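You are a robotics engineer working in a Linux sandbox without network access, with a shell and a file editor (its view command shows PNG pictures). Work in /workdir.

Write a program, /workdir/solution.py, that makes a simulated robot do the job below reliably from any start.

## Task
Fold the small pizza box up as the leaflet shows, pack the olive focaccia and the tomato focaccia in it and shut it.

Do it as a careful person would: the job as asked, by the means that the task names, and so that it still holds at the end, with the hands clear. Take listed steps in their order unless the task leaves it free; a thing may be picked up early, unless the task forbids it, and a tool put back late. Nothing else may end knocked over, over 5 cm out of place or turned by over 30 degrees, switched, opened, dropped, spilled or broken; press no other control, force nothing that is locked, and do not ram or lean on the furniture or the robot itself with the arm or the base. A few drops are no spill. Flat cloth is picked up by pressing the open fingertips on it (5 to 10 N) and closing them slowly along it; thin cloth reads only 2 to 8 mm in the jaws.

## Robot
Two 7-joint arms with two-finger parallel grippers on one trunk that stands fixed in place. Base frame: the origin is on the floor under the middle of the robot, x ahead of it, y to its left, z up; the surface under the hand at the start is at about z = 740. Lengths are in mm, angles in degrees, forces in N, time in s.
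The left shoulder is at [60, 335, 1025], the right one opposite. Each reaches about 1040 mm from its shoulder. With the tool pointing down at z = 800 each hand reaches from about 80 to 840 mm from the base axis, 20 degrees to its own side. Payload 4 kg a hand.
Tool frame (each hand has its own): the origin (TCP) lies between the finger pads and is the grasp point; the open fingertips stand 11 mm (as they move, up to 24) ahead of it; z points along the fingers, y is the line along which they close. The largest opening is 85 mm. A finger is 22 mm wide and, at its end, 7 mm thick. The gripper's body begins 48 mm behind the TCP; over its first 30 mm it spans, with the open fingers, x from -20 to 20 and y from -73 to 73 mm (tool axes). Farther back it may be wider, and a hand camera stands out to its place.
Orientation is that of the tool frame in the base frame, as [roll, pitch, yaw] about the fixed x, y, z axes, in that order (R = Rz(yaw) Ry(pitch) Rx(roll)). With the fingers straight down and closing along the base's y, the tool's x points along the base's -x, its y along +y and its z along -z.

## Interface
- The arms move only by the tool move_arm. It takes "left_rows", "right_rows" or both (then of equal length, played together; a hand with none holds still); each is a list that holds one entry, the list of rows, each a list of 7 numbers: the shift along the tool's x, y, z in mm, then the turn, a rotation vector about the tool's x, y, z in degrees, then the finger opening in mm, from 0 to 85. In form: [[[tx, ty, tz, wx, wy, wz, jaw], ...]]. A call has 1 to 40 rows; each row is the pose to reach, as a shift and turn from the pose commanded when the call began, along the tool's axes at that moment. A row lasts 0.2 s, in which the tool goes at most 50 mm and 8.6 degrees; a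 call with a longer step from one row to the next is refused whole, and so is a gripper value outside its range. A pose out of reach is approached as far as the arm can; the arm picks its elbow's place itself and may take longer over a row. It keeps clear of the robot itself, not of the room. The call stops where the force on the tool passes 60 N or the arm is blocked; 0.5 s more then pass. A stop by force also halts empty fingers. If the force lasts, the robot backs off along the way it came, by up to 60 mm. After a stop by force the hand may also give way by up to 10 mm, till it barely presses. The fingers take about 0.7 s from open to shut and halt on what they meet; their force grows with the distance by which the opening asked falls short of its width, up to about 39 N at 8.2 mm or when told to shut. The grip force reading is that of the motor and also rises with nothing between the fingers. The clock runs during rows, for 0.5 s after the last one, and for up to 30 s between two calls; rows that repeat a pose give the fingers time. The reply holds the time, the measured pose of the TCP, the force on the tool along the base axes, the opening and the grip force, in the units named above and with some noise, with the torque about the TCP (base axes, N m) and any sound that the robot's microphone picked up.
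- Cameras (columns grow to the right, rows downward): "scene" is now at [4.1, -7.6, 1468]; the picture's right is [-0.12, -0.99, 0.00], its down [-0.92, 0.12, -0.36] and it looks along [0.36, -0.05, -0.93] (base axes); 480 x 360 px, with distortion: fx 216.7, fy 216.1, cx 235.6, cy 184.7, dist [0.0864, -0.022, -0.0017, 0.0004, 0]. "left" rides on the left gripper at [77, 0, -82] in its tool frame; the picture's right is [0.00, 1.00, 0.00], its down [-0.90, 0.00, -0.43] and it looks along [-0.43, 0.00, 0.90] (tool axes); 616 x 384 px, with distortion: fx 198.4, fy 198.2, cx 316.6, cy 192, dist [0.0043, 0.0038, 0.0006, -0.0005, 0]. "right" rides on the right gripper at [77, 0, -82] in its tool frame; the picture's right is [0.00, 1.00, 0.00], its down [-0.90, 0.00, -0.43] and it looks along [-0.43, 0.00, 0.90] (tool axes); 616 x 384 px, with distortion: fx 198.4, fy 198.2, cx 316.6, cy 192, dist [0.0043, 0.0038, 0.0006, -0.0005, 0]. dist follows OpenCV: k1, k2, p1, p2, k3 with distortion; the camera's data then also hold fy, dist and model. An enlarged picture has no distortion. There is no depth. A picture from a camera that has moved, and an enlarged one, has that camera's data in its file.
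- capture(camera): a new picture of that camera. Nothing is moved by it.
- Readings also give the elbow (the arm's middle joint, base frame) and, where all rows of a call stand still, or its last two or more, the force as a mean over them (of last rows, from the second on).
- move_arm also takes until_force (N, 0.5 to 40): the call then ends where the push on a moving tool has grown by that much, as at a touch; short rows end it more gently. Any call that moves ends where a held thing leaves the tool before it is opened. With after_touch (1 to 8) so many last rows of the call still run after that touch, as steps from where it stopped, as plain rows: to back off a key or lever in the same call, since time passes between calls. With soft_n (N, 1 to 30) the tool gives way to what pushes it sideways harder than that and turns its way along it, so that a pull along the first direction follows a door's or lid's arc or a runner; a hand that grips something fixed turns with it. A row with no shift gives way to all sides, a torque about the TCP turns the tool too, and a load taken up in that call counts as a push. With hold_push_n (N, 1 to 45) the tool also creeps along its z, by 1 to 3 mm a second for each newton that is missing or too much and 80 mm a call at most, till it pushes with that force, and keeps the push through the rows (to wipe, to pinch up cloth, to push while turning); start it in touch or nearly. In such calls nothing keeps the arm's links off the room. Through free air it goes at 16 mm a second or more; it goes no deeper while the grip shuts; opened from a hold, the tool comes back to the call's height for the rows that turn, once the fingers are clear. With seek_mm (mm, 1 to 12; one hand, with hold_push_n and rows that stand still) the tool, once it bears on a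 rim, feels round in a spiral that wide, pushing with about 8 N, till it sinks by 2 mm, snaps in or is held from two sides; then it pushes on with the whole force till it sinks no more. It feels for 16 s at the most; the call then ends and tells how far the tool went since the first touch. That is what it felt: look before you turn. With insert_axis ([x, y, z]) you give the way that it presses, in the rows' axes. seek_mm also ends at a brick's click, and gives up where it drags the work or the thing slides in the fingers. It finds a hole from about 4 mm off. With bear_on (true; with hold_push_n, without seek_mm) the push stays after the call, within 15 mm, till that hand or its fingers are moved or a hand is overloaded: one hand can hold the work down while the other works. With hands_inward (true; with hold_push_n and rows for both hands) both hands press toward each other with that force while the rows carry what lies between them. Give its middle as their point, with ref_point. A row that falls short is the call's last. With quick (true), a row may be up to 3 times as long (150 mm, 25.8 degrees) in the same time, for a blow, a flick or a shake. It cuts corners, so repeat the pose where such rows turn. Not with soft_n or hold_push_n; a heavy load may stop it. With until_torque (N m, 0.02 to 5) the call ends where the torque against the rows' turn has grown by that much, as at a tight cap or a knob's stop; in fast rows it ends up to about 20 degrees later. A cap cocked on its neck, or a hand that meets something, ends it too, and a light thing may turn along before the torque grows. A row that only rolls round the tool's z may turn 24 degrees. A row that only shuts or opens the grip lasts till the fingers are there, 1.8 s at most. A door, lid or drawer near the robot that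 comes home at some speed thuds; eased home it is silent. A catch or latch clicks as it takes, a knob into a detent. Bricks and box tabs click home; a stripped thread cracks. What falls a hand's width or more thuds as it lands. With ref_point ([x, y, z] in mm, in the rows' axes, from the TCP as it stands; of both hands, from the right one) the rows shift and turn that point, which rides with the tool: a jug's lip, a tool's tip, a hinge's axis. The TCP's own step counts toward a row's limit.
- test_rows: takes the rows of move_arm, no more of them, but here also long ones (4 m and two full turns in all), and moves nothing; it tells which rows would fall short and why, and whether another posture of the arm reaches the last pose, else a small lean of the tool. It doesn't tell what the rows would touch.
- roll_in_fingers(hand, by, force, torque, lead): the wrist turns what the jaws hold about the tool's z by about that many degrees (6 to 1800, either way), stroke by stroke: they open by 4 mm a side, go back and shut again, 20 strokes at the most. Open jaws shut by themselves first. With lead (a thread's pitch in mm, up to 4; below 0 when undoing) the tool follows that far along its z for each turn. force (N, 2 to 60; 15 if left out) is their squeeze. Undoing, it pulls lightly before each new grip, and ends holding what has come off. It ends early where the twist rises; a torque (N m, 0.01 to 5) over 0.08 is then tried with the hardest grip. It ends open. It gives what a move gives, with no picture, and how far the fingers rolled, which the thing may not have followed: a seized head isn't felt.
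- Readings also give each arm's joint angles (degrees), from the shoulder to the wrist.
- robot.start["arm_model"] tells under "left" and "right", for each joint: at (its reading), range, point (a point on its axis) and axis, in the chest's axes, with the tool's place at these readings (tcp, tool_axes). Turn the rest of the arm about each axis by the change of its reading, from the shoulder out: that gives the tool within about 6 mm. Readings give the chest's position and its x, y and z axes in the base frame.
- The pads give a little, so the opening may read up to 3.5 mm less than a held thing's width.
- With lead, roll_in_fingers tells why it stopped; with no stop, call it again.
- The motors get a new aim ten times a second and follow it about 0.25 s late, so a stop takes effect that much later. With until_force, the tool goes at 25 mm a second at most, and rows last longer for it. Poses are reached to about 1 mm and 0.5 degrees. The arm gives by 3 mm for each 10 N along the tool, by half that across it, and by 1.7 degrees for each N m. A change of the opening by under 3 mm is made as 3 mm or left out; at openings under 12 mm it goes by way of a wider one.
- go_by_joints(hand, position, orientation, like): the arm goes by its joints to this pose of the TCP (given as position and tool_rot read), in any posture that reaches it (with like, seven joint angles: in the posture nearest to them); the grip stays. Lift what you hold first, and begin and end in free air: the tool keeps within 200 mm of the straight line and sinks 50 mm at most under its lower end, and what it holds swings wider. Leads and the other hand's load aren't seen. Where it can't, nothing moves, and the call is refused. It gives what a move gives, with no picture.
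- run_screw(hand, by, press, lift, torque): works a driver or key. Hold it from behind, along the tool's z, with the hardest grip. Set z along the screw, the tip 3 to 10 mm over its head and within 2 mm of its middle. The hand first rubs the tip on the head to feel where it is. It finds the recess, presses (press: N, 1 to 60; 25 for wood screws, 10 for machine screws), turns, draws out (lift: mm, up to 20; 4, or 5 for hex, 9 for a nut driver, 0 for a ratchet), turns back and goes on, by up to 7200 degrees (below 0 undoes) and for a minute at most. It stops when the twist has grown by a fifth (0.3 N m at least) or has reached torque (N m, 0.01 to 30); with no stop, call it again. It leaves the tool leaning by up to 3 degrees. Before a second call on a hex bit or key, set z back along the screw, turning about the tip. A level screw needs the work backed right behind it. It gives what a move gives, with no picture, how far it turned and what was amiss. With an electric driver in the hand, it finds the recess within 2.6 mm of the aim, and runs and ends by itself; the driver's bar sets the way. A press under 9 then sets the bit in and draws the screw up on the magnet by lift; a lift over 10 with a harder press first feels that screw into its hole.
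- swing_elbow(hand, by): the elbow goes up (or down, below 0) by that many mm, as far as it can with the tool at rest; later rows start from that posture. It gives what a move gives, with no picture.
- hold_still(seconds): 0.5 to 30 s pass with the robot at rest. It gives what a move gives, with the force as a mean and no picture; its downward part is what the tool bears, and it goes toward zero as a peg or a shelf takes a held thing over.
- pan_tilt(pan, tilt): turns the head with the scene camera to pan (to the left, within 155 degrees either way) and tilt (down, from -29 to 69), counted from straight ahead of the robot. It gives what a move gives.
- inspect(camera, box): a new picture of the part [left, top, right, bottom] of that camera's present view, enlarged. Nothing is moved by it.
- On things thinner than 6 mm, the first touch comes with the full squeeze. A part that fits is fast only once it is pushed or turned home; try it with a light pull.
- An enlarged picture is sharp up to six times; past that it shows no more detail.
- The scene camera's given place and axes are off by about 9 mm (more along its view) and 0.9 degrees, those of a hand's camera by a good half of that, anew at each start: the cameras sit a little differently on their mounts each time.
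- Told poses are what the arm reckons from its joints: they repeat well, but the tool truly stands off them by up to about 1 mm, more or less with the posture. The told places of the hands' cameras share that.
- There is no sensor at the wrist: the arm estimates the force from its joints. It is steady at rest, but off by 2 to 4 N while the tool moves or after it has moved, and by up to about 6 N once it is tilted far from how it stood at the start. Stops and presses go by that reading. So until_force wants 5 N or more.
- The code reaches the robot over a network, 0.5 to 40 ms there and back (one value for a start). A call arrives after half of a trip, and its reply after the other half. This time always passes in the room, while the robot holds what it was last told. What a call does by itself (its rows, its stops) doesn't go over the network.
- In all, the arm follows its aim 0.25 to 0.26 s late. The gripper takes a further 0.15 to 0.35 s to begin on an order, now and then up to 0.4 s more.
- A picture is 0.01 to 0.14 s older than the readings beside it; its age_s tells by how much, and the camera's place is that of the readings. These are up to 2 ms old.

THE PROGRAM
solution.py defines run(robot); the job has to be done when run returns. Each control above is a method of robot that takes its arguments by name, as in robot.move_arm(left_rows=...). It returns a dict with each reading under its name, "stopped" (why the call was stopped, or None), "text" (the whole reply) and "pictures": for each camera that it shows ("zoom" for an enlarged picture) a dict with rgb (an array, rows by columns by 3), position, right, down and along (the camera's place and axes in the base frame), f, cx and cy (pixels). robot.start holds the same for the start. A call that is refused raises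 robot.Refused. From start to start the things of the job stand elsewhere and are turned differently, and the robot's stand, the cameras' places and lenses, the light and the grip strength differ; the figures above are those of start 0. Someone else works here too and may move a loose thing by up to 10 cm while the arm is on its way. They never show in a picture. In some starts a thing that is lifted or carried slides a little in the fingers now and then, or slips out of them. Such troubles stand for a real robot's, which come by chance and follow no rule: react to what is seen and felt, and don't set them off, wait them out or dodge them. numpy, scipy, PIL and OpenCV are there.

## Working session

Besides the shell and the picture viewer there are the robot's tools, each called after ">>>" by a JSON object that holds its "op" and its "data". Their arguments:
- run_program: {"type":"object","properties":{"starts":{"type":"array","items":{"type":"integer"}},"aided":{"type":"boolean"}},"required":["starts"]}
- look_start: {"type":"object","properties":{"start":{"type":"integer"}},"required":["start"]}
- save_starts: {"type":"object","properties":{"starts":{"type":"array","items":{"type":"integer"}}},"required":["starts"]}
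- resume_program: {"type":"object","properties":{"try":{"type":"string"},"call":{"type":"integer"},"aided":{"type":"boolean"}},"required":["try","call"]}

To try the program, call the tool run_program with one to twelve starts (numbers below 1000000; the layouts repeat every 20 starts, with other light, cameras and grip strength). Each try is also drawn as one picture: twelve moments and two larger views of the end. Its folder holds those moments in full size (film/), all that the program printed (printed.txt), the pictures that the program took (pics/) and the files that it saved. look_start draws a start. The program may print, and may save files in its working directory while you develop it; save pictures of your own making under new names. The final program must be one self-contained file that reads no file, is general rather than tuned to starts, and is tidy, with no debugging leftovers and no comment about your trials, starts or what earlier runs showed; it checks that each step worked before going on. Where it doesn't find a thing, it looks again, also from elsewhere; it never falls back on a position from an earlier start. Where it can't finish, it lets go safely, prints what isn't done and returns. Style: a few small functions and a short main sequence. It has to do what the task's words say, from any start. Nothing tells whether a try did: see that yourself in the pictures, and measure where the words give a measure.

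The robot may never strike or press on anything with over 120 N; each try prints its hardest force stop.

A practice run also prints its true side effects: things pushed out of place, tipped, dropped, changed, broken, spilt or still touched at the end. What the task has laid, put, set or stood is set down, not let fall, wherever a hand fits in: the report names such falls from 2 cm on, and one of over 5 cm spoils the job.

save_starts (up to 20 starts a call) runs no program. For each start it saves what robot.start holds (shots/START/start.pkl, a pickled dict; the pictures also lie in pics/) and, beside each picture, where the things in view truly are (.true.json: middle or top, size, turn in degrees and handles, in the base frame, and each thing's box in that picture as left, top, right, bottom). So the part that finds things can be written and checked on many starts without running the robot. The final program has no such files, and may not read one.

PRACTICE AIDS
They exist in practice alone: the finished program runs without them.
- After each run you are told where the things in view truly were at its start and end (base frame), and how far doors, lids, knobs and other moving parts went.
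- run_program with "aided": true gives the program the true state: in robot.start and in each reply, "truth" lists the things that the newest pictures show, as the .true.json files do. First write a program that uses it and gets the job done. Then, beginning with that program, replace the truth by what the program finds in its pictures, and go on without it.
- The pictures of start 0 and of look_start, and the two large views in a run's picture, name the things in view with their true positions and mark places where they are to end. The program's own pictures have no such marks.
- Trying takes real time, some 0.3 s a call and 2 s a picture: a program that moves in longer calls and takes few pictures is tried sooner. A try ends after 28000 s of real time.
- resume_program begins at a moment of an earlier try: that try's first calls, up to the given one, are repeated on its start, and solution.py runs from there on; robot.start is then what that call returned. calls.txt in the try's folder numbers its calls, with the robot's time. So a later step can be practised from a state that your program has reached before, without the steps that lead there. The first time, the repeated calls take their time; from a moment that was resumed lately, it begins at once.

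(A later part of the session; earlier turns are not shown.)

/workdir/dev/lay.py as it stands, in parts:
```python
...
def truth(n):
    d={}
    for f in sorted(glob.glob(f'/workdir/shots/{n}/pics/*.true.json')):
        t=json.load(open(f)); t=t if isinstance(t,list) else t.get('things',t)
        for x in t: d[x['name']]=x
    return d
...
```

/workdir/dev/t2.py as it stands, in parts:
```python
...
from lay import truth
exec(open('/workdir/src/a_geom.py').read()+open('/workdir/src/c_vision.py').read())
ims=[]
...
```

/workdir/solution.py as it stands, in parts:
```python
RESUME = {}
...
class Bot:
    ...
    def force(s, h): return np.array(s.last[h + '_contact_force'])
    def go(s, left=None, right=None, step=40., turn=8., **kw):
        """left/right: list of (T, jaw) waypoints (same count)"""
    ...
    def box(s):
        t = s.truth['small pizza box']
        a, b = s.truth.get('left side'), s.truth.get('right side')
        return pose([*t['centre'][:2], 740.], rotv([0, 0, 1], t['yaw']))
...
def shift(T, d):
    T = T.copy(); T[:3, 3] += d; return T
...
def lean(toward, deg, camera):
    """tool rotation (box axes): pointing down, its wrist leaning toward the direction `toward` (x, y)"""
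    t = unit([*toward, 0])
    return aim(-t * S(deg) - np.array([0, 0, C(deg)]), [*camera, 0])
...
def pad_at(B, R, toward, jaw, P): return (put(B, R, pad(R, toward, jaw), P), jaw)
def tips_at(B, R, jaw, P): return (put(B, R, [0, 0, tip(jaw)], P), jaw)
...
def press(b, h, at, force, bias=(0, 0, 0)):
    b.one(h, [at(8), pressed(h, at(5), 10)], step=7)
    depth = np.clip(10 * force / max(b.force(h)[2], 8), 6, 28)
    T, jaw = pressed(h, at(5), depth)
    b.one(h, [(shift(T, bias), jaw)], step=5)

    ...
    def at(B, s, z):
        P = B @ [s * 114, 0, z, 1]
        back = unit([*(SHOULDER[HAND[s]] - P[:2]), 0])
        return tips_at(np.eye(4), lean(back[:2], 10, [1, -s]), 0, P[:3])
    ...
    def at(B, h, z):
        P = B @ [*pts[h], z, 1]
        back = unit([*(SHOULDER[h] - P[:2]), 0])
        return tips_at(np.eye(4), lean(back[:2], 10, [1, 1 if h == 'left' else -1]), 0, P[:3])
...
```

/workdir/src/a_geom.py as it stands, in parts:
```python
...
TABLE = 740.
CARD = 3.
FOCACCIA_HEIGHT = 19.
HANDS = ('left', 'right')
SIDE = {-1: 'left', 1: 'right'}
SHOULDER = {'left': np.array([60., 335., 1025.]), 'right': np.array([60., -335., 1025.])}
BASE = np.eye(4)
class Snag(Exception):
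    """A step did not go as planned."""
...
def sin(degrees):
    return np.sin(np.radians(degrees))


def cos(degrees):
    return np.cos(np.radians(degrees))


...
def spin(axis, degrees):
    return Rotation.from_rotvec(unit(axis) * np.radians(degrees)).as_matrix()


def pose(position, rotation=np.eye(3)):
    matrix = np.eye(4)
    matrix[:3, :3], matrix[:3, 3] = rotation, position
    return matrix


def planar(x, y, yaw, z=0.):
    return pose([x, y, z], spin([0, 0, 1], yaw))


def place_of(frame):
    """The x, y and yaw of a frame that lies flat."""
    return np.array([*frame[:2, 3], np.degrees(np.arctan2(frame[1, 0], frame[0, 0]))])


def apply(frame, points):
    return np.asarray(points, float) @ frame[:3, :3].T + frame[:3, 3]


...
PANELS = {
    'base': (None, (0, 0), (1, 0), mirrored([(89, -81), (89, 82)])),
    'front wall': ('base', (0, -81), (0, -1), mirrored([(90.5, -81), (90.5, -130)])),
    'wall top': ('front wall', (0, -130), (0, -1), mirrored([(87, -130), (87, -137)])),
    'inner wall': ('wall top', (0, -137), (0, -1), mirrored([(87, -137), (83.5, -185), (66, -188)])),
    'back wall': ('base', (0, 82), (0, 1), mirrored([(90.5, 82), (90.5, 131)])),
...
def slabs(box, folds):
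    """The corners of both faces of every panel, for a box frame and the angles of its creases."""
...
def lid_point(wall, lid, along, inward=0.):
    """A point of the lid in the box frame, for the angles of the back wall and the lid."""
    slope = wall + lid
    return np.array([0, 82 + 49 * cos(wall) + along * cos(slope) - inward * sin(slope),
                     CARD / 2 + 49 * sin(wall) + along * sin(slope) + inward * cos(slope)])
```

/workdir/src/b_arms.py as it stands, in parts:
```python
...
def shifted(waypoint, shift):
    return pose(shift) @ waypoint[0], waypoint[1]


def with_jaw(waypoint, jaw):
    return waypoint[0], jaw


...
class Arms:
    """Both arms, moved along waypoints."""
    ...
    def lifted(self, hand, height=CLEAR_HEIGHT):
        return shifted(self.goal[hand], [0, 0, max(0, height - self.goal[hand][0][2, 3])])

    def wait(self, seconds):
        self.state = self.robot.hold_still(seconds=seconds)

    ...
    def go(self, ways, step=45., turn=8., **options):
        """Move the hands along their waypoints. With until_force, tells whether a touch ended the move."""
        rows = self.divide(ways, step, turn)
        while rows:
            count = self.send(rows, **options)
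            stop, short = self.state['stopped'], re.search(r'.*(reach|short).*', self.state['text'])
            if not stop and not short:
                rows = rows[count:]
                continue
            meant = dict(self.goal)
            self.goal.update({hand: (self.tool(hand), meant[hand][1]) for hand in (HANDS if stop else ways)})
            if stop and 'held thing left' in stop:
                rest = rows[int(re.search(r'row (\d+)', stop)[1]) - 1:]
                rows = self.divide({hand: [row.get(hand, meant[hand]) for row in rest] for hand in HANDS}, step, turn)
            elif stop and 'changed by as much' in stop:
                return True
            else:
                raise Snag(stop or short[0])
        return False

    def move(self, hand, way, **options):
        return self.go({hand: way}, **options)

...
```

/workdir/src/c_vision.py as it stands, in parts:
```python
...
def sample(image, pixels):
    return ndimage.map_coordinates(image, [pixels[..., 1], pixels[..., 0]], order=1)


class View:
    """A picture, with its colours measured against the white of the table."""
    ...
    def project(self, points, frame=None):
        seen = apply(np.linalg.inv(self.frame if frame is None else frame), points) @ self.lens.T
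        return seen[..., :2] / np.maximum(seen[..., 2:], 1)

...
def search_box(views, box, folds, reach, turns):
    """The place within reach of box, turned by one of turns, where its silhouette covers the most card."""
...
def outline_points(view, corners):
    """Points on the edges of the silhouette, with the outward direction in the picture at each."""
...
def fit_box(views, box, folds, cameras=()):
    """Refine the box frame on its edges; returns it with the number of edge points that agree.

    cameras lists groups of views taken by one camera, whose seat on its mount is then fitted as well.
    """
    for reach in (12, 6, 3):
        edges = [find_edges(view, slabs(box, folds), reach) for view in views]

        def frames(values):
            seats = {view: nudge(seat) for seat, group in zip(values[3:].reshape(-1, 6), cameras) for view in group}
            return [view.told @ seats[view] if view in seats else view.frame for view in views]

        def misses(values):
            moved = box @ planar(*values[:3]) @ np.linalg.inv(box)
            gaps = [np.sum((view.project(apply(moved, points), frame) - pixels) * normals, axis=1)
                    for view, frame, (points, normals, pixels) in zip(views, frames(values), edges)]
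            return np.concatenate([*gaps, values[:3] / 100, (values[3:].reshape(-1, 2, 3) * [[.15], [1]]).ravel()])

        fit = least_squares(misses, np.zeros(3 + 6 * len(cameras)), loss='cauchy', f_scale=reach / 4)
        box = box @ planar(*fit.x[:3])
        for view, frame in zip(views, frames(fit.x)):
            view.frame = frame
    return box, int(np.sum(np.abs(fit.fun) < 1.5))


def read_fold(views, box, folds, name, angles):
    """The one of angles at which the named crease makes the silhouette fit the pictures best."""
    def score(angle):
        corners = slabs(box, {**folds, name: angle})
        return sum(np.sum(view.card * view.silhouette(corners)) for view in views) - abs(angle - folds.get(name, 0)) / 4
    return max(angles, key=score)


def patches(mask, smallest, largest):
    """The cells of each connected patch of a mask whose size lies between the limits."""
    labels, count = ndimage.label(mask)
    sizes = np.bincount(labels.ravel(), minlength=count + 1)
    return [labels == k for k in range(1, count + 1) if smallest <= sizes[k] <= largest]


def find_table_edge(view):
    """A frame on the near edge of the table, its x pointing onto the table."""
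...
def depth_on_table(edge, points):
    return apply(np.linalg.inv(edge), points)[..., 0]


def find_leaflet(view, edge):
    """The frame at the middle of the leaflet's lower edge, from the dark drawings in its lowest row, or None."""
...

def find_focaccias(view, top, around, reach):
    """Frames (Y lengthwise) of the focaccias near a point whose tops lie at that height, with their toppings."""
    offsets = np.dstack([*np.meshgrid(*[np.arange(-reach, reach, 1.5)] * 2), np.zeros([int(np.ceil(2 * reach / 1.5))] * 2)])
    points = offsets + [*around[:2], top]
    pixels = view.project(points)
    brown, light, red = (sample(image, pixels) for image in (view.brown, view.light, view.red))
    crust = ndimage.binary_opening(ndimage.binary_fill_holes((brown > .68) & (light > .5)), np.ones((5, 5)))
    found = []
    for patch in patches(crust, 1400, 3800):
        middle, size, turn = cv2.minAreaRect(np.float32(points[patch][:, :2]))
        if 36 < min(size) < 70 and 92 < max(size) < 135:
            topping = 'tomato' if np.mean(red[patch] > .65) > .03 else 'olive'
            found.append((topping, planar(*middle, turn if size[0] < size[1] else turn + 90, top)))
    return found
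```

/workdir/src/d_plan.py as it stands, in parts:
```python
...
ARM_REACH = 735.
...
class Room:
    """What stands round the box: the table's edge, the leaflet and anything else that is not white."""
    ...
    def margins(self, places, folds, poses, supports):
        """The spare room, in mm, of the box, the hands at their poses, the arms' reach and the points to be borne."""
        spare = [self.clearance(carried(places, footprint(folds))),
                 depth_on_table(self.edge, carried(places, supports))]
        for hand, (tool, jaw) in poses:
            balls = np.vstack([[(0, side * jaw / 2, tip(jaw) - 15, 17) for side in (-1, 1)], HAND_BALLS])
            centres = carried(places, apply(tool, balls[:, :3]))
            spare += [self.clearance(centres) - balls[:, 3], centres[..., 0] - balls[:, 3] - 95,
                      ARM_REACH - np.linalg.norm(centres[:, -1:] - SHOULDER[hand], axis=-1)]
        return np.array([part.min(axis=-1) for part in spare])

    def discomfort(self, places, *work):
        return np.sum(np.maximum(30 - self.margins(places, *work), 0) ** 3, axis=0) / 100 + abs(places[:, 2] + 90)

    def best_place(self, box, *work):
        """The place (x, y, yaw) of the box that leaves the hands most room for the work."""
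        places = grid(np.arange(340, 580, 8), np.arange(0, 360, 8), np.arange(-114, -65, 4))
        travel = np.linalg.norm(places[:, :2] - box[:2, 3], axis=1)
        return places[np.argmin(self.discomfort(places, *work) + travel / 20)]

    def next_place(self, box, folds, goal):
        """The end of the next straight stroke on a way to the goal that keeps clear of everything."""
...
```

```bash
cd /workdir; python3 - <<'P'
s=open('src/d_plan.py').read()
s=s.replace("ARM_REACH - np.linalg.norm(centres[:, -1:] - SHOULDER[hand], axis=-1)]","2 * (ARM_REACH - np.linalg.norm(centres[:, -1:] - SHOULDER[hand], axis=-1))]")
s=s.replace("np.arange(-114, -65, 4)","np.arange(-102, -77, 4)")
s+='''

def side_work():
    """The outermost hand poses of folding the sides, the ears and the front wall, and the points to be borne."""
    poses = [('right', tips_at(BASE, lean([0, -1], 5, [-1, 0]), 50, [0, -170, 0])),
             ('right', tips_at(BASE, lean([0, -1], 33, [-1, 0]), 85, [0, -45, 60]))]
    for s, hand in SIDE.items():
        poses += [(hand, tips_at(BASE, lean([s, 0], degrees, camera), jaw, [s * x, y, z]))
                  for degrees, camera, jaw, x, y, z in ((5, [0, 1], 50, 122, 0, 0), (24, [0, 1], 50, 45, 0, 15),
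                                                        (3, [s, 0], 0, 128, 112, 18), (3, [s, 0], 0, 128, -112, 18))]
    return poses, [(0, -190, 0)]


def lid_work():
    """The same for folding and shutting the lid."""
    poses = [('left', tips_at(BASE, lean([0, 1], 5, [-1, 0]), 50, [0, 309, 0])),
             ('left', tips_at(BASE, lean([-1, 0], 15, [-1, 0]), 80, [-10, 284, 14])),
             ('right', tips_at(BASE, lean([0, -1], 6, [0, -1]), 30, [0, -114, 85]))]
    for s, hand in SIDE.items():
        poses += [(hand, tips_at(BASE, lean([s, 0], degrees, camera), jaw, [s * x, 222, z]))
                  for degrees, camera, jaw, x, z in ((5, [0, 1], 50, 109, 0), (24, [0, 1], 50, 45, 15),
                                                     (22, [s, 0], 70, 10, 0))]
    return poses, [(0, -75, 0)]
'''
open('src/d_plan.py','w').write(s)
s=open('src/c_vision.py').read()
a=s.index('def find_focaccias')
s=s[:a]+'''def find_focaccias(view, top, around, reach):
    """Frames (Y lengthwise) of the focaccias near a point whose tops lie at that height, the reddest last."""
    steps = np.arange(-reach, reach, 1.5)
    points = np.dstack(np.broadcast_arrays(around[0] + steps[:, None], around[1] + steps, top))
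    brown, light, red = (sample(image, view.project(points)) for image in (view.brown, view.light, view.red))
    crust = ndimage.binary_opening(ndimage.binary_fill_holes((brown > .68) & (light > .5)), np.ones((5, 5)))
    found = []
    for patch in sorted(patches(crust, 1400, 3800), key=lambda patch: np.percentile(red[patch], 95)):
        middle, size, turn = cv2.minAreaRect(np.float32(points[patch][:, :2]))
        if 36 < min(size) < 70 and 92 < max(size) < 135:
            found.append(planar(*middle, turn if size[0] < size[1] else turn + 90, top))
    return found
'''
s=s.replace('''returns it with the number of edge points that agree.''','''returns it with the share of its outline that agrees.''')
s=s.replace('''    return box, int(np.sum(np.abs(fit.fun) < 1.5))''','''    return box, np.sum(abs(fit.fun) < 1.5) / sum(len(outline_points(view, slabs(box, folds))[0]) for view in views)''')
open('src/c_vision.py','w').write(s)
P
cat > src/e_job.py <<'P'


# ---------------------------------------------------------------- finding and placing the box

class Job:
    """The robot, with what it knows of the box and of the room round it."""

    def __init__(self, robot):
        self.robot, self.arms = robot, Arms(robot)
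        self.mounts = dict.fromkeys(('scene', *HANDS), BASE)
        self.box, self.folds, self.room = None, {}, None

    def view(self, camera):
        return View(self.robot.capture(camera=camera)['pictures'][camera], self.mounts[camera])

    def views_from_above(self, ahead=False):
        """Both hand cameras look straight down on the box, turned toward each other or ahead."""
        ways = {}
        for s, hand in SIDE.items():
            camera = np.array([1, 0] if ahead else [0, s])
            spot = apply(self.box, [0, 70, 223]) + [0, -s * 110, 0] - np.array([*camera, 0]) * 35
            ways[hand] = [self.arms.lifted(hand)] + [(pose(spot, lean(-camera, 25, camera)), 85)] * 2
        self.arms.go(ways)
        return [self.view(hand) for hand in HANDS]

    def look(self, meant={}):
        """Find the box again and read the creases that were meant to reach the given angles."""
        self.folds.update(meant)
        for ahead in (False, True, False):
            views = self.views_from_above(ahead)
            self.box = search_box(views, self.box, self.folds, 130, range(-24, 25, 6))
            for _ in range(2):
                self.box, share = fit_box(views, self.box, self.folds)
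                for name in meant:
                    self.folds[name] = read_fold(views, self.box, self.folds, name, range(0, 125, 2))
            if share > .4:
                return
        raise Snag('the box is not seen clearly')

    def hold_down(self, helper, hold, force, worker, start, bias=(0, 0, 0)):
        """Bring the worker to start(25) while the helper presses the card on the table."""
        self.arms.go({hand: [self.arms.lifted(hand), at(120), at(25)] for hand, at in ((worker, start), (helper, hold))})
        self.box = pose(self.arms.press(helper, hold, force, self.box[:3, :3] @ bias)) @ self.box


def find_blank(job):
    """Find the flat blank, and measure on it how the three cameras sit on their mounts."""
    for pan in (8, -15, 30):
        job.robot.pan_tilt(pan=pan, tilt=60)
        job.box = search_box([job.view('scene')], planar(500, 0, 0, TABLE), {}, 450, range(-180, 180, 5))
        cameras = [*zip(job.views_from_above(ahead=True), job.views_from_above()), [job.view('scene')]]
        views = [view for group in cameras for view in group]
        job.box = search_box(views[:4], job.box, {}, 130, range(-6, 7, 3))
        job.box, share = fit_box(views, job.box, {}, cameras)
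        if share > .5:
            job.mounts = {name: np.linalg.inv(view.told) @ view.frame for name, (view, *_) in zip((*HANDS, 'scene'), cameras)}
            return
    raise Snag('the flat box is not found')


def survey(job):
    """Map what stands round the box."""
    view = job.view('scene')
    edge = find_table_edge(view)
    leaflet = job.room.leaflet if job.room else None
    for camera in ('scene', 'left'):
        if leaflet is None:
            leaflet = find_leaflet(view if camera == 'scene' else job.view(camera), edge)
    job.room = Room(view, edge, leaflet, slabs(job.box, job.folds))


def change_to(job, place):
    change = place - place_of(job.box)
    return np.array([*change[:2], (change[2] + 180) % 360 - 180])


def drag_blank(job, place):
    """Slide the flat blank under a fingertip of each hand; it lags them by about a sixth."""
    start, change = place_of(job.box), change_to(job, place)

    def tips(s, share, z):
        spot = [0, 20, z] + spin([0, 0, 1], -start[2] - change[2] / 2) @ [0, -s * 114, 0]
        return tips_at(BASE, lean([0, -s], 12, [0, s]), 0, apply(planar(*start + change * share, TABLE), spot))

    for step, stops in ((45, [(0, 100), (0, 20)]), (7, [(0, 8), (0, -1)]),
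                        (14, [(share, -1) for share in np.linspace(.2, 1.15, 6)] + [(1.15, 20)])):
        job.arms.go({hand: [tips(s, *stop) for stop in stops] for s, hand in SIDE.items()}, step=step)
    job.box = planar(*place, TABLE)


def carry_tray(job, place):
    """Slide the box by its locked front wall."""
    def tips(box, z, jaw):
        return tips_at(box, lean([0, -1], 0, [-1, 0]), jaw, [0, -77.5, z])

    start, job.box = job.box, planar(*place, TABLE)
    job.arms.move('right', [tips(start, 130, 40), tips(start, 25, 40)])
    job.arms.move('right', [with_jaw(tips(start, 25, 9), 0)] * 4)
    job.arms.move('right', [with_jaw(tips(job.box, 26, 9), 0)] * 2, step=20, turn=4)
    job.arms.move('right', [with_jaw(tips(job.box, 26, 9), 40)] * 4 + [tips(job.box, 130, 40)])


def make_room(job, work, shift):
    """Move the box to where the hands have room for the coming work."""
    survey(job)
    for _ in range(10):
        goal = job.room.best_place(job.box, job.folds, *work)
        here, there = job.room.discomfort(np.array([place_of(job.box), goal]), job.folds, *work)
        if here < 1.15 * there + 10:
            return
        shift(job, job.room.next_place(job.box, job.folds, goal))
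        job.look()
    raise Snag('the box does not go to a free place')
P
cat > src/f_fold.py <<'P'


# ---------------------------------------------------------------- folding

def holder(job, toward, degrees, camera, jaw, x, y):
    return lambda z: tips_at(job.box, lean(toward, degrees, camera), jaw, [x, y, z])


def crease(job, name, hand, hold, width, top, middle, pause=0):
    """Lift a flat panel by its edge with one finger pad and bend it over to top degrees, or flat beyond 130."""
    arms, now = job.arms, job.folds.get(name, 0)
    _, pivot, away, _ = PANELS[name]
    hinge = planar(*np.add(pivot, middle), np.degrees(np.arctan2(away[1], away[0])))
    outside, radius = width * cos(now) + 9, .68 * width

    def pad(x, z, degrees=5):
        return pad_at(job.box @ hinge, lean([1, 0], degrees, [0, away[0] or 1]), 50, [x, 0, z], [1, 0])

    def edge(angle, bite, drop):
        return pad(width * cos(angle) - bite, width * sin(angle) - drop)

    def face(angle):
        return pad(radius * cos(angle + 6), 1.5 + radius * sin(angle + 6), np.interp(angle, [90, 135], [8, 24]))

    job.hold_down(OTHER[hand], hold, 35, hand, lambda z: pad(outside, z), [3 * away[0], 3 * away[1], 0])
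    if now < 12:
        arms.move(hand, [pad(outside, 6), pad(outside, -3.5)], step=7)
        arms.move(hand, [edge(0, 14, 3.5)], step=5)
        arms.move(hand, [edge(angle, 14, 3.5) for angle in range(4, 45, 4)])
    arms.move(hand, [pad(outside - 1, 22), pad(outside - 1, 2)], step=12)
    arms.move(hand, [pad(outside - 16, 2)] + [edge(angle, 8, width * .29) for angle in range(26, 67, 8) if angle > now]
              + [face(angle) for angle in np.linspace(85, min(top, 138), 6)], step=7)
    if top > 130:
        arms.move(hand, [pad(-radius, 16, 24), pad(-radius, np.interp(top, [147, 172], [0, -4]), 24)], step=3)
    if pause:
        arms.wait(pause)
    arms.move(hand, [face(min(top, 130)), pad(0, radius, 10), pad(27, radius, 5), pad(28, 75, 5)], step=14)


def fold_side(job, s):
    name = f'{SIDE[s]} side'
    crease(job, name, SIDE[s], holder(job, [-s, 0], 22, [-s, 0], 70, 5 * s, 0), 49.5, 147, (0, 0))
    job.look({name: 82})
    return job.folds[name] >= 70


def fold_ears(job, s):
    """Sweep both ears of a side in with the shut fingertips."""
    arms, hand = job.arms, SIDE[s]
    ears = {end: f'{hand} {name} ear' for end, name in ((-1, 'front'), (1, 'back'))}

    def tips(end, angle, z=18, radius=42):
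        return tips_at(job.box, lean([s, 0], 3, [s, 0]), 0,
                       [s * (91 - radius * sin(angle)), end * (78 + radius * cos(angle)), z])

    job.hold_down(OTHER[hand], holder(job, [-s, 0], 25, [-s, 0], 16, -25 * s, 0), 15, hand,
                  lambda z: tips(-1, -47, max(z, 80), 50))
    for end in ears:
        arms.move(hand, [tips(end, -47, 80, 50), tips(end, -47, 22, 50)], step=25)
        arms.move(hand, [tips(end, angle) for angle in (-20, 0, 25, 50, 75, 100, 120)], step=10)
        arms.move(hand, [tips(end, angle) for angle in (100, 70, 45, 25)] + [tips(end, 25, 80)], step=18)
    job.look({f'{hand} side': 78, **dict.fromkeys(ears.values(), 75)})
    return min(job.folds[name] for name in ears.values()) > 45


def front_pad(job, y, z, degrees=5, jaw=50):
    """The outer pad of the right hand, y from the hinge of the front wall."""
    return pad_at(job.box, lean([0, -1], degrees, [-1, 0]), jaw, [0, y - 81, z], [0, -1])


def curl_front(job):
    """Break the creases of the wall top and the inner wall, so that they will roll over the ears."""
    for step, way in ((7, [(-114, 6), (-114, -3.5)]), (5, [(-90, -3.5)]), (4, [(-88, 12), (-82, 24), (-77, 31)]),
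                      (12, [(-112, 24), (-112, 0)]), (6, [(-98, 0), (-93, 6), (-87, 14), (-80, 25), (-70, 34)]),
                      (6, [(-59, 40), (-46, 42), (-37, 40)]), (6, [(-62, 25), (-70, 11)]), (5, [(-38, 11)]),
                      (5, [(-28, 11)]), (14, [(-55, 14), (-80, 15, 15)])):
        job.arms.move('right', [front_pad(job, *stop) for stop in way], step=step)


def raise_front(job):
    """Push the front wall up with the outer pad, until the inner finger hangs over the inner wall."""
    def pad(angle):
        return front_pad(job, np.interp(angle, [0, 45, 88], [9, 5, -4]) - 56 * cos(angle + 6),
                         56 * sin(angle + 6) - np.interp(angle, [0, 88], [4, 11]),
                         np.interp(angle, [0, 88], [15, 33]), 85)

    job.arms.move('right', [front_pad(job, y, z, 15, 85) for y, z in ((-80, 15), (-68, 2), (-62, 1))], step=8)
    job.arms.move('right', [pad(0)], step=5)
    for angles in ((5, 10, 15, 20, 28, 36, 44), (52, 60, 68, 76, 82, 88)):
        job.arms.move('right', [pad(angle) for angle in angles], step=8)


def lock_front(job):
    """Close the fingers on the double wall, which drives the tabs of the inner wall into their slots."""
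    def pinch(z, degrees, gap, jaw):
        y = min(0, (52 - z) * np.tan(np.radians(degrees))) - 1.5
        return with_jaw(front_pad(job, y, z, degrees, gap), jaw)

    for stop in ((-3, 46, 33, 44), (-9, 42, 18, 40), (-9, 35, 8, 34), (-7, 28, 0, 30)):
        job.arms.move('right', [front_pad(job, *stop)] * 2, step=6)
    for stop in ((22, -12, 30, 30), (22, -12, 22, 22), (22, -12, 16, 10), (22, -6, 13, 5), (22, 0, 9, 0), (22, 5, 9, 0),
                 (22, 0, 9, 0), (12, 0, 9, 0)):
        job.arms.move('right', [pinch(*stop)] * 3, step=6)
    job.arms.move('right', [pinch(12, 0, 9, 30)] * 3 + [pinch(80, 0, 30, 30)], step=20)


def seat_front(job):
    top = holder(job, [0, -1], 0, [-1, 0], 0, 0, -77.5)
    job.arms.move('right', [top(75)] * 3 + [top(60)], step=15)
    job.arms.move('right', [top(36)], step=6)
    job.arms.move('right', [top(60)], step=12)


def fold_front(job):
    job.hold_down('left', holder(job, [0, 1], 15, [0, 1], 50, 0, 40), 35, 'right',
                  lambda z: front_pad(job, -114, z), (0, -3, 0))
    curl_front(job)
    raise_front(job)
    lock_front(job)
    seat_front(job)
    job.folds.update({'wall top': 90, 'inner wall': 90, 'left front ear': 90, 'right front ear': 90})
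    job.look({'front wall': 90, 'left side': 90, 'right side': 90})
    return job.folds['front wall'] >= 82


def tuck_back_ear(job, s):
    """Crease a back ear past square, so that the back wall cannot catch on it."""
    def tips(angle, z=22):
        return tips_at(job.box, lean([s, 0], 3, [0, 1]), 0, [s * (89 - 42 * sin(angle)), 78 + 42 * cos(angle), z])

    job.hold_down(OTHER[SIDE[s]], holder(job, [-s, 0], 25, [-s, 0], 16, -25 * s, -5), 15, SIDE[s], lambda z: tips(40, z))
    job.arms.move(SIDE[s], [tips(angle) for angle in range(45, 151, 15)], step=10)
    job.arms.wait(1.5)
    job.arms.move(SIDE[s], [tips(angle) for angle in (125, 100, 75, 55)] + [tips(50, 90)], step=18)
    job.folds[f'{SIDE[s]} back ear'] = 95
    job.look()
    return True


def fold_wing(job, s):
    name = f'{SIDE[s]} lid wing'
    crease(job, name, SIDE[s], holder(job, [-s, 0], 22, [-s, 0], 70, -10 * s, 222), 40.8, 172, (0, 222), pause=3)
    job.look({name: 100})
    return job.folds[name] >= 92


def fold_flap(job):
    """Crease the flap only a little: its spring is what keeps the lid shut."""
    crease(job, 'lid flap', 'left', holder(job, [.6, -1], 30, [-1, 0], 40, 10, 175), 40.5, 115, (0, 0))
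    job.look({'lid flap': 58})
    return job.folds['lid flap'] >= 40


def raise_back(job):
    """Pinch the flap and swing the lid up by it, until the back wall stands upright."""
    arms = job.arms

    def tips(angle, jaw=0, height=14):
        tilt = .4 * angle - 3
        point = lid_point(angle, min(angle / 4, 12), 153) + [-10, -height * sin(tilt), height * cos(tilt)]
        return tips_at(job.box, spin([1, 0, 0], tilt) @ lean([-1, 0], 15, [-1, 0]), jaw, point)

    job.hold_down('right', holder(job, [.35, -1], 22, [1, 0], 16, 5, 22), 30, 'left', lambda z: tips(0, 80, z - 3))
    arms.move('left', [tips(0)] * 5)
    for angles in (range(5, 41, 5), range(45, 91, 5)):
        arms.move('left', [tips(angle) for angle in angles])
    arms.wait(5)
    arms.move('left', [tips(angle) for angle in range(85, 49, -5)])
    arms.move('left', [with_jaw(tips(50), 60)] * 4 + [tips(50, 60, 70)])
    job.look({'back wall': 42, 'lid': 10, 'lid flap': 44})
    return job.folds['back wall'] >= 25
P
cat > src/g_pack.py <<'P'


# ---------------------------------------------------------------- packing and shutting

BOARD_TOP = TABLE + 9
GRIP_HEIGHT = 7.


def over_focaccia(frame, z, jaw):
    """The right hand across a focaccia, its fingertips at height z, its camera turned ahead."""
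    along = frame[:2, 1] * np.sign(frame[:2, 1] @ [cos(20), sin(20)])
    return with_jaw(tips_at(BASE, lean([1, 0], 0, along), 44, [*frame[:2, 3], z]), jaw)


def in_box(job, frame):
    return np.all(abs(apply(np.linalg.inv(job.box), frame[:3, 3])[:2]) < 75)


def nearest(frames, point):
    if not frames:
        raise Snag('the focaccia is not where it was seen')
    return min(frames, key=lambda frame: np.linalg.norm(frame[:2, 3] - point[:2]))


def loose_focaccias(job):
    """The focaccias outside the box, the olive one first."""
    top = BOARD_TOP + FOCACCIA_HEIGHT
    found = [frame for frame in find_focaccias(job.view('scene'), top, apply(job.box, [150, 50, 0]), 420)
             if not in_box(job, frame) and depth_on_table(job.room.edge, frame[:3, 3]) > 0]
    around = np.mean([frame[:3, 3] for frame in found], axis=0) if found else apply(job.box, [300, 70, 0])
    spot = [around[0] - 35, around[1], TABLE + 200]
    job.arms.move('right', [job.arms.lifted('right')] + [(pose(spot, lean([-1, 0], 25, [1, 0])), 85)] * 2)
    return [frame for frame in find_focaccias(job.view('right'), top, around, 220) if not in_box(job, frame)]


def pick(job, frame):
    """Take a focaccia by its sides, with a squeeze too light to dent it."""
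    arms = job.arms
    for _ in range(4):
        arms.move('right', [over_focaccia(frame, TABLE + 75, 66)] * 2)
        seen, frame = frame, nearest(find_focaccias(job.view('right'), frame[2, 3], frame[:3, 3], 160), frame[:3, 3])
        if np.linalg.norm(seen[:2, 3] - frame[:2, 3]) < 6:
            break
    arms.move('right', [over_focaccia(frame, TABLE + 45, 66), over_focaccia(frame, BOARD_TOP + GRIP_HEIGHT, 66)], step=10)
    arms.move('right', [over_focaccia(frame, BOARD_TOP + GRIP_HEIGHT, 42)] * 5)
    arms.move('right', [over_focaccia(frame, TABLE + 45, 42)], step=10)


def place(job, x):
    """Lay the held focaccia lengthwise in the box, x from its middle."""
    arms = job.arms

    def tips(x, z, jaw=42):
        return with_jaw(tips_at(job.box, lean([1, 0], 0, [0, 1]), 44, [x, 3, z]), jaw)

    arms.move('right', [tips(150, 45), tips(150, 68), tips(x, 68), tips(x, 68)], step=20, turn=6)
    tool = arms.tool('right')
    held = nearest(find_focaccias(job.view('right'), TABLE + 68 + FOCACCIA_HEIGHT - GRIP_HEIGHT, tool[:3, 3], 90), tool[:3, 3])
    arms.move('right', [tips(x, 20)], step=15)
    arms.move('right', [tips(x, CARD + GRIP_HEIGHT + .5)], step=5)
    arms.move('right', [tips(x, CARD + GRIP_HEIGHT + .5, 52)] * 4 + [tips(x, 100, 52)], step=20)


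def pack(job, x):
    loose = loose_focaccias(job)
    if not loose:
        raise Snag('no focaccia is found')
    pick(job, loose[0])
    place(job, x)
    job.look()
    packed = find_focaccias(job.view('right'), TABLE + CARD + FOCACCIA_HEIGHT, job.box[:3, 3], 110)
    return any(np.linalg.norm(frame[:2, 3] - apply(job.box, [x, 3, 0])[:2]) < 25 for frame in packed)


def back_finger(job, point, degrees):
    """The open left hand behind the lid, the pad of its far finger at a point."""
    return pad_at(job.box, lean([0, 1], degrees, [-1, 0]), 85, point, [0, 1])


def lower_lid(job):
    """Push the lid over from behind, until its wings are inside the sides and the fingers straddle the back wall."""
    arms, wall, lid = job.arms, job.folds['back wall'], job.folds['lid']

    def near_finger(point, degrees):
        rotation = lean([0, 1], degrees, [-1, 0])
        return tips_at(job.box, rotation, 85, point, (0, -49.5 * np.sign(rotation[1, 1])))

    def behind(wall, lid, degrees, gap=6, above=-18):
        return near_finger(lid_point(wall, lid, 153) + [0, gap, above], degrees)

    def on_wall(z):
        return tips_at(job.box, lean([1, 0], 60, [-1, 0]), 0, [68, -77.5, 49 + z], (-11, 0))

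    arms.go({'right': [arms.lifted('right'), on_wall(90), on_wall(25)],
             'left': [arms.lifted('left', TABLE + 260), behind(wall, lid, -12, 45, 80)]})
    job.box = pose(arms.press('right', on_wall, 20)) @ job.box
    arms.move('left', [behind(wall, lid, 0, 45)])
    arms.move('left', [behind(wall, lid, 0), behind(58, 12, 3), behind(70, 17, 8), behind(80, 22, 12)], step=15)
    for wall, lid, degrees in ((84, 32, 16), (85, 42, 20), (85, 52, 22), (85, 60, 24)):
        arms.move('left', [near_finger(lid_point(wall, lid, 132, -2), degrees)], step=10)
        if arms.force('left')[2] > 12:
            raise Snag('a wing of the lid sits on a side')
    arms.move('left', [near_finger(lid_point(85, 62, 76, -2), 33), back_finger(job, [0, 97, 40], 33),
                       back_finger(job, [0, 82, 40], 32)], step=10)
    arms.move('right', [on_wall(20), shifted(on_wall(40), job.box[:3, 1] * -50),
                        tips_at(job.box, lean([1, 0], 10, [-1, 0]), 30, [60, -150, 90])], step=25)


def tuck_flap(job):
    """Push the flap in behind the front wall while the left hand bears the lid down, then press the lid home."""
    arms = job.arms

    def pusher(y, z):
        return tips_at(job.box, lean([0, -1], 6, [0, -1]), 30, [0, y, z], (-11, 0))

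    arms.move('right', [pusher(-125, 85)], step=25)
    arms.move('right', [pusher(-100, 84), pusher(-88, 78), pusher(-78, 70), pusher(-68, 63), pusher(-56, 59)], step=6)
    for degrees, y in ((27, -60), (22, -63), (17, -66), (12, -68), (7, -69)):
        arms.go({'left': [back_finger(job, [0, 82, 40], degrees)], 'right': [pusher(y, 59)]}, turn=2.5)
    arms.move('right', [pusher(-90, 62), pusher(-90, 110)], step=15)
    arms.go({'left': [back_finger(job, [0, 90, 40], 20), back_finger(job, [0, 100, 140], 20)],
             'right': [pusher(-35, 110), pusher(-35, 70)]}, step=20)
    arms.move('right', [pusher(-35, 42)], step=5)
    arms.move('right', [pusher(-35, 120)], step=10)


def shut(job):
    lower_lid(job)
    tuck_flap(job)
    job.folds.update({'left lid wing': 90, 'right lid wing': 90, 'lid flap': 88})
    job.look({'back wall': 90, 'lid': 90})
    return job.folds['back wall'] + job.folds['lid'] >= 172


# ---------------------------------------------------------------- the job

def insist(job, step, *arguments, tries=3):
    """Repeat a step until its own check passes."""
    for _ in range(tries):
        try:
            if step(job, *arguments):
                return
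        except Snag as snag:
            print(f'{step.__name__}: {snag}')
            job.look()
    raise Snag(f'{step.__name__} did not work')


def run(robot):
    job = Job(robot)
    try:
        find_blank(job)
        make_room(job, side_work(), drag_blank)
        for step, *arguments in ((fold_side, 1), (fold_side, -1), (fold_ears, 1), (fold_ears, -1), (fold_front,)):
            insist(job, step, *arguments)
        make_room(job, lid_work(), carry_tray)
        for step, *arguments in ((tuck_back_ear, 1), (tuck_back_ear, -1), (fold_wing, 1), (fold_wing, -1), (fold_flap,),
                                 (raise_back,), (pack, -34), (pack, 34), (shut,)):
            insist(job, step, *arguments)
    except (Snag, robot.Refused) as snag:
        print(f'Not done: {snag}')
P
sed -i "s/^SIDE = {-1: 'left', 1: 'right'}/SIDE = {-1: 'left', 1: 'right'}\nOTHER = {'left': 'right', 'right': 'left'}/" src/a_geom.py
cat > dev/hooks.py <<'P'


# ======================= DEV HOOKS
import sys, time, pickle, base64, traceback
class Tap:
    def __init__(s, robot):
        s.robot, s.start, s.Refused, s.n, s.truth, s.said, s.t, s.job = robot, robot.start, robot.Refused, RESUME.get('n', 0), {}, {}, 0, None
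        s.f = open('log.txt', 'w'); s.note(robot.start)
    def note(s, r):
        for t in r.get('truth') or []: s.truth[t['name'].replace('small pizza box ', '')] = t
        s.t = r.get('time_s', s.t)
    def out(s, text): s.f.write(text.replace(', ', ',') + '\n'); s.f.flush()
    def changes(s):
        now = {}
        for n, t in sorted(s.truth.items()):
            if 'now' in t: now[short(n)] = round(t['now'])
            elif 'centre' in t and 'shirt' not in n:
                now[n.replace('small pizza ', '').replace('pizza box ', '').replace('focaccia', '').strip()[:5]] = (*[round(v) for v in t['centre']], round(t['yaw']), *([t['tilt']] if t.get('tilt') else []))
        old, s.said = s.said, now
        return ' '.join(f'{k}={v}' for k, v in now.items() if old.get(k, 0) != v)
    def __getattr__(s, name):
        def call(**kw):
            s.n += 1
            r = getattr(s.robot, name)(**kw); s.note(r)
            if name in ('move_arm', 'hold_still'):
                f = sys._getframe(1)
                while f.f_code.co_name in ('send', 'go', 'move', 'wait', 'send_logged'): f = f.f_back
                line = f'{s.n} {f.f_code.co_name}:{f.f_lineno} ' + s.changes()
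                for h in HANDS:
                    F = np.array(r[h + '_contact_force'])
                    if np.abs(F).max() > 2.5: line += f' |{h[0]}F{F.round().astype(int).tolist()}'
                    if r[h + '_grasp_force'] > 1 and r[h + '_opening'] > 2: line += f" |{h[0]}G{r[h + '_opening']:.1f}/{r[h + '_grasp_force']:.0f}"
                extra = [l[:150] for l in r['text'].split('\n') if l and not l.startswith(('time_s', 'left_', 'right_', 'chest', 'head pan', 'left joints allow', 'right joints allow')) and 'cx and cy' not in l]
                s.out(line + (' TEXT ' + ' / '.join(extra) if extra else ''))
            return r
        return call
def short(n): return ''.join(w[0] for w in n.split()).upper()
def report(job, tag):
    tap = job.robot; t = tap.truth.get('small pizza box')
    line = f'{tap.n} == {tag} t={tap.t:.0f} box={place_of(job.box).round(1).tolist()}'
    if t and tap.start.get('truth'):
        e = place_of(np.linalg.inv(planar(*t['centre'][:2], t['yaw'])) @ job.box)
        line += f' err={e.round(1).tolist()} ' + ' '.join(f"{short(n)}={v}/{tap.truth[n]['now']:.0f}" for n, v in job.folds.items() if n in tap.truth and abs(v - tap.truth[n]['now']) > 3)
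    else: line += ' ' + ' '.join(f'{short(n)}={v}' for n, v in job.folds.items())
    tap.out(line + f' share={LAST.get("share", 0):.2f}')
    state = {k: v for k, v in vars(job).items() if k not in ('robot', 'arms', 'room')}
    pickle.dump({'n': tap.n, 'state': state, 'goal': job.arms.goal, 'room': job.room and vars(job.room)}, open(f'state_{tap.n}.pkl', 'wb'))
LAST = {}
def wrap(name, after):
    fn = globals()[name]
    def w(*a, **k):
        r = fn(*a, **k); after(r, *a); return r
    w.__name__ = name; globals()[name] = w
wrap('fit_box', lambda r, *a: LAST.update(share=r[1]))
wrap('find_blank', lambda r, job: report(job, 'blank'))
wrap('survey', lambda r, job: job.robot.out(f"survey edge={place_of(job.room.edge).round().tolist()} leaflet={None if job.room.leaflet is None else place_of(job.room.leaflet @ pose([210, 0, 0])).round().tolist()} true={[place_of(planar(*t['centre'][:2], t['yaw']) @ pose([210, -96.5, 0])).round().tolist() for n, t in job.robot.truth.items() if 'leaflet' in n]}"))
wrap('drag_blank', lambda r, job, place: job.robot.out(f'wanted {place.round().tolist()}'))
wrap('find_focaccias', lambda r, *a: LAST['tap'].out(f"{LAST['tap'].n} foc {[place_of(f).round(1).tolist() for f in r]}"))
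_look = Job.look
def look(job, *a, **k):
    try: _look(job, *a, **k)
    finally: report(job, 'look')
Job.look = look
_insist = insist
def insist(job, step, *a, **k):
    job.robot.out(f'{job.robot.n} ## {step.__name__} {a}')
    if step.__name__ == STOP: raise Snag('dev stop')
    return _insist(job, step, *a, **k)
_print = print
def print(*a):
    _print(*a); LAST['tap'].out('PRINT ' + ' '.join(map(str, a)))
def restore(robot):
    job = Job(robot); vars(job).update(RESUME['state']); job.arms.goal = RESUME['goal']
    job.room = Room.__new__(Room); vars(job.room).update(RESUME['room'] or {})
    return job
_run = run
def run(robot):
    LAST['tap'] = tap = Tap(robot)
    try:
        if 'main' in globals(): main(restore(tap) if RESUME else Job(tap))
        else: _run(tap)
    except Exception:
        tap.out(traceback.format_exc()); _print(traceback.format_exc()[-300:])
P
cat > dev/build.sh <<'P'
#!/bin/bash
# dev/build.sh [extra.py]   env: STOP=step  R=rundir:call  FINAL=1
cd /workdir
cat src/*.py > solution.py
if [ -z "$FINAL" ]; then
python3 - "$R" "$STOP" >> solution.py <<'Q'
import sys,glob,base64,zlib
print(f'STOP = {sys.argv[2]!r}')
if sys.argv[1]:
    run,n=sys.argv[1].split(':')
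    raw=open(f'/workdir/runs/{run}/state_{n}.pkl','rb').read()
    print(f'import pickle, zlib, base64\nRESUME = pickle.loads(zlib.decompress(base64.b64decode({base64.b64encode(zlib.compress(raw))!r})))')
else: print('RESUME = {}')
Q
cat dev/hooks.py "$@" >> solution.py
fi
python3 -m py_compile solution.py && wc -l solution.py
P
chmod +x dev/build.sh; STOP=fold_front dev/build.sh; sed -n 1,12p runs/040_start8/calls.txt | cut -c1-150; grep -h "reach\|short" runs/0[34]*/printed.txt | cut -c1-220 | sort | uniq | head -5
```

```text
1082 solution.py
1 12.8 s go_by_joints
2 23.0 s go_by_joints
3 23.0 s capture
4 24.9 s move_arm
5 27.2 s move_arm
6 28.2 s move_arm
7 29.7 s move_arm
8 31.2 s move_arm
9 33.9 s move_arm
10 35.6 s move_arm
11 39.3 s move_arm
12 40.4 s move_arm
     TEXT ['left hand out of reach, approached as far as the arm can: row 1 (row 1: joint 6, 7 at its end (1 is at the shoulder); short by 12.0 mm and 3.0 degrees)']
     TEXT ['left hand out of reach, approached as far as the arm can: row 1 (row 1: joint 6, 7 at its end (1 is at the shoulder); short by 13.0 mm and 3.0 degrees)']
     TEXT ['left hand out of reach, approached as far as the arm can: row 1 (row 1: joint 6, 7 at its end (1 is at the shoulder); short by 13.0 mm and 4.0 degrees)', 'right hand out of reach, approached as far as the arm
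     TEXT ['left hand out of reach, approached as far as the arm can: row 1 (row 1: joint 6, 7 at its end (1 is at the shoulder); short by 13.0 mm and 4.0 degrees)']
     TEXT ['left hand out of reach, approached as far as the arm can: row 1 (row 1: joint 6, 7 at its end (1 is at the shoulder); short by 17.0 mm and 7.0 degrees)', 'right hand out of reach, approached as far as the arm
```

```bash
cd /workdir; sed -i "s/r'.\*(reach|short).\*'/r'.*short by.*'/" src/b_arms.py; grep -n "short by" src/b_arms.py; STOP=fold_front dev/build.sh
```

```text
116:            stop, short = self.state['stopped'], re.search(r'.*short by.*', self.state['text'])
1082 solution.py
```

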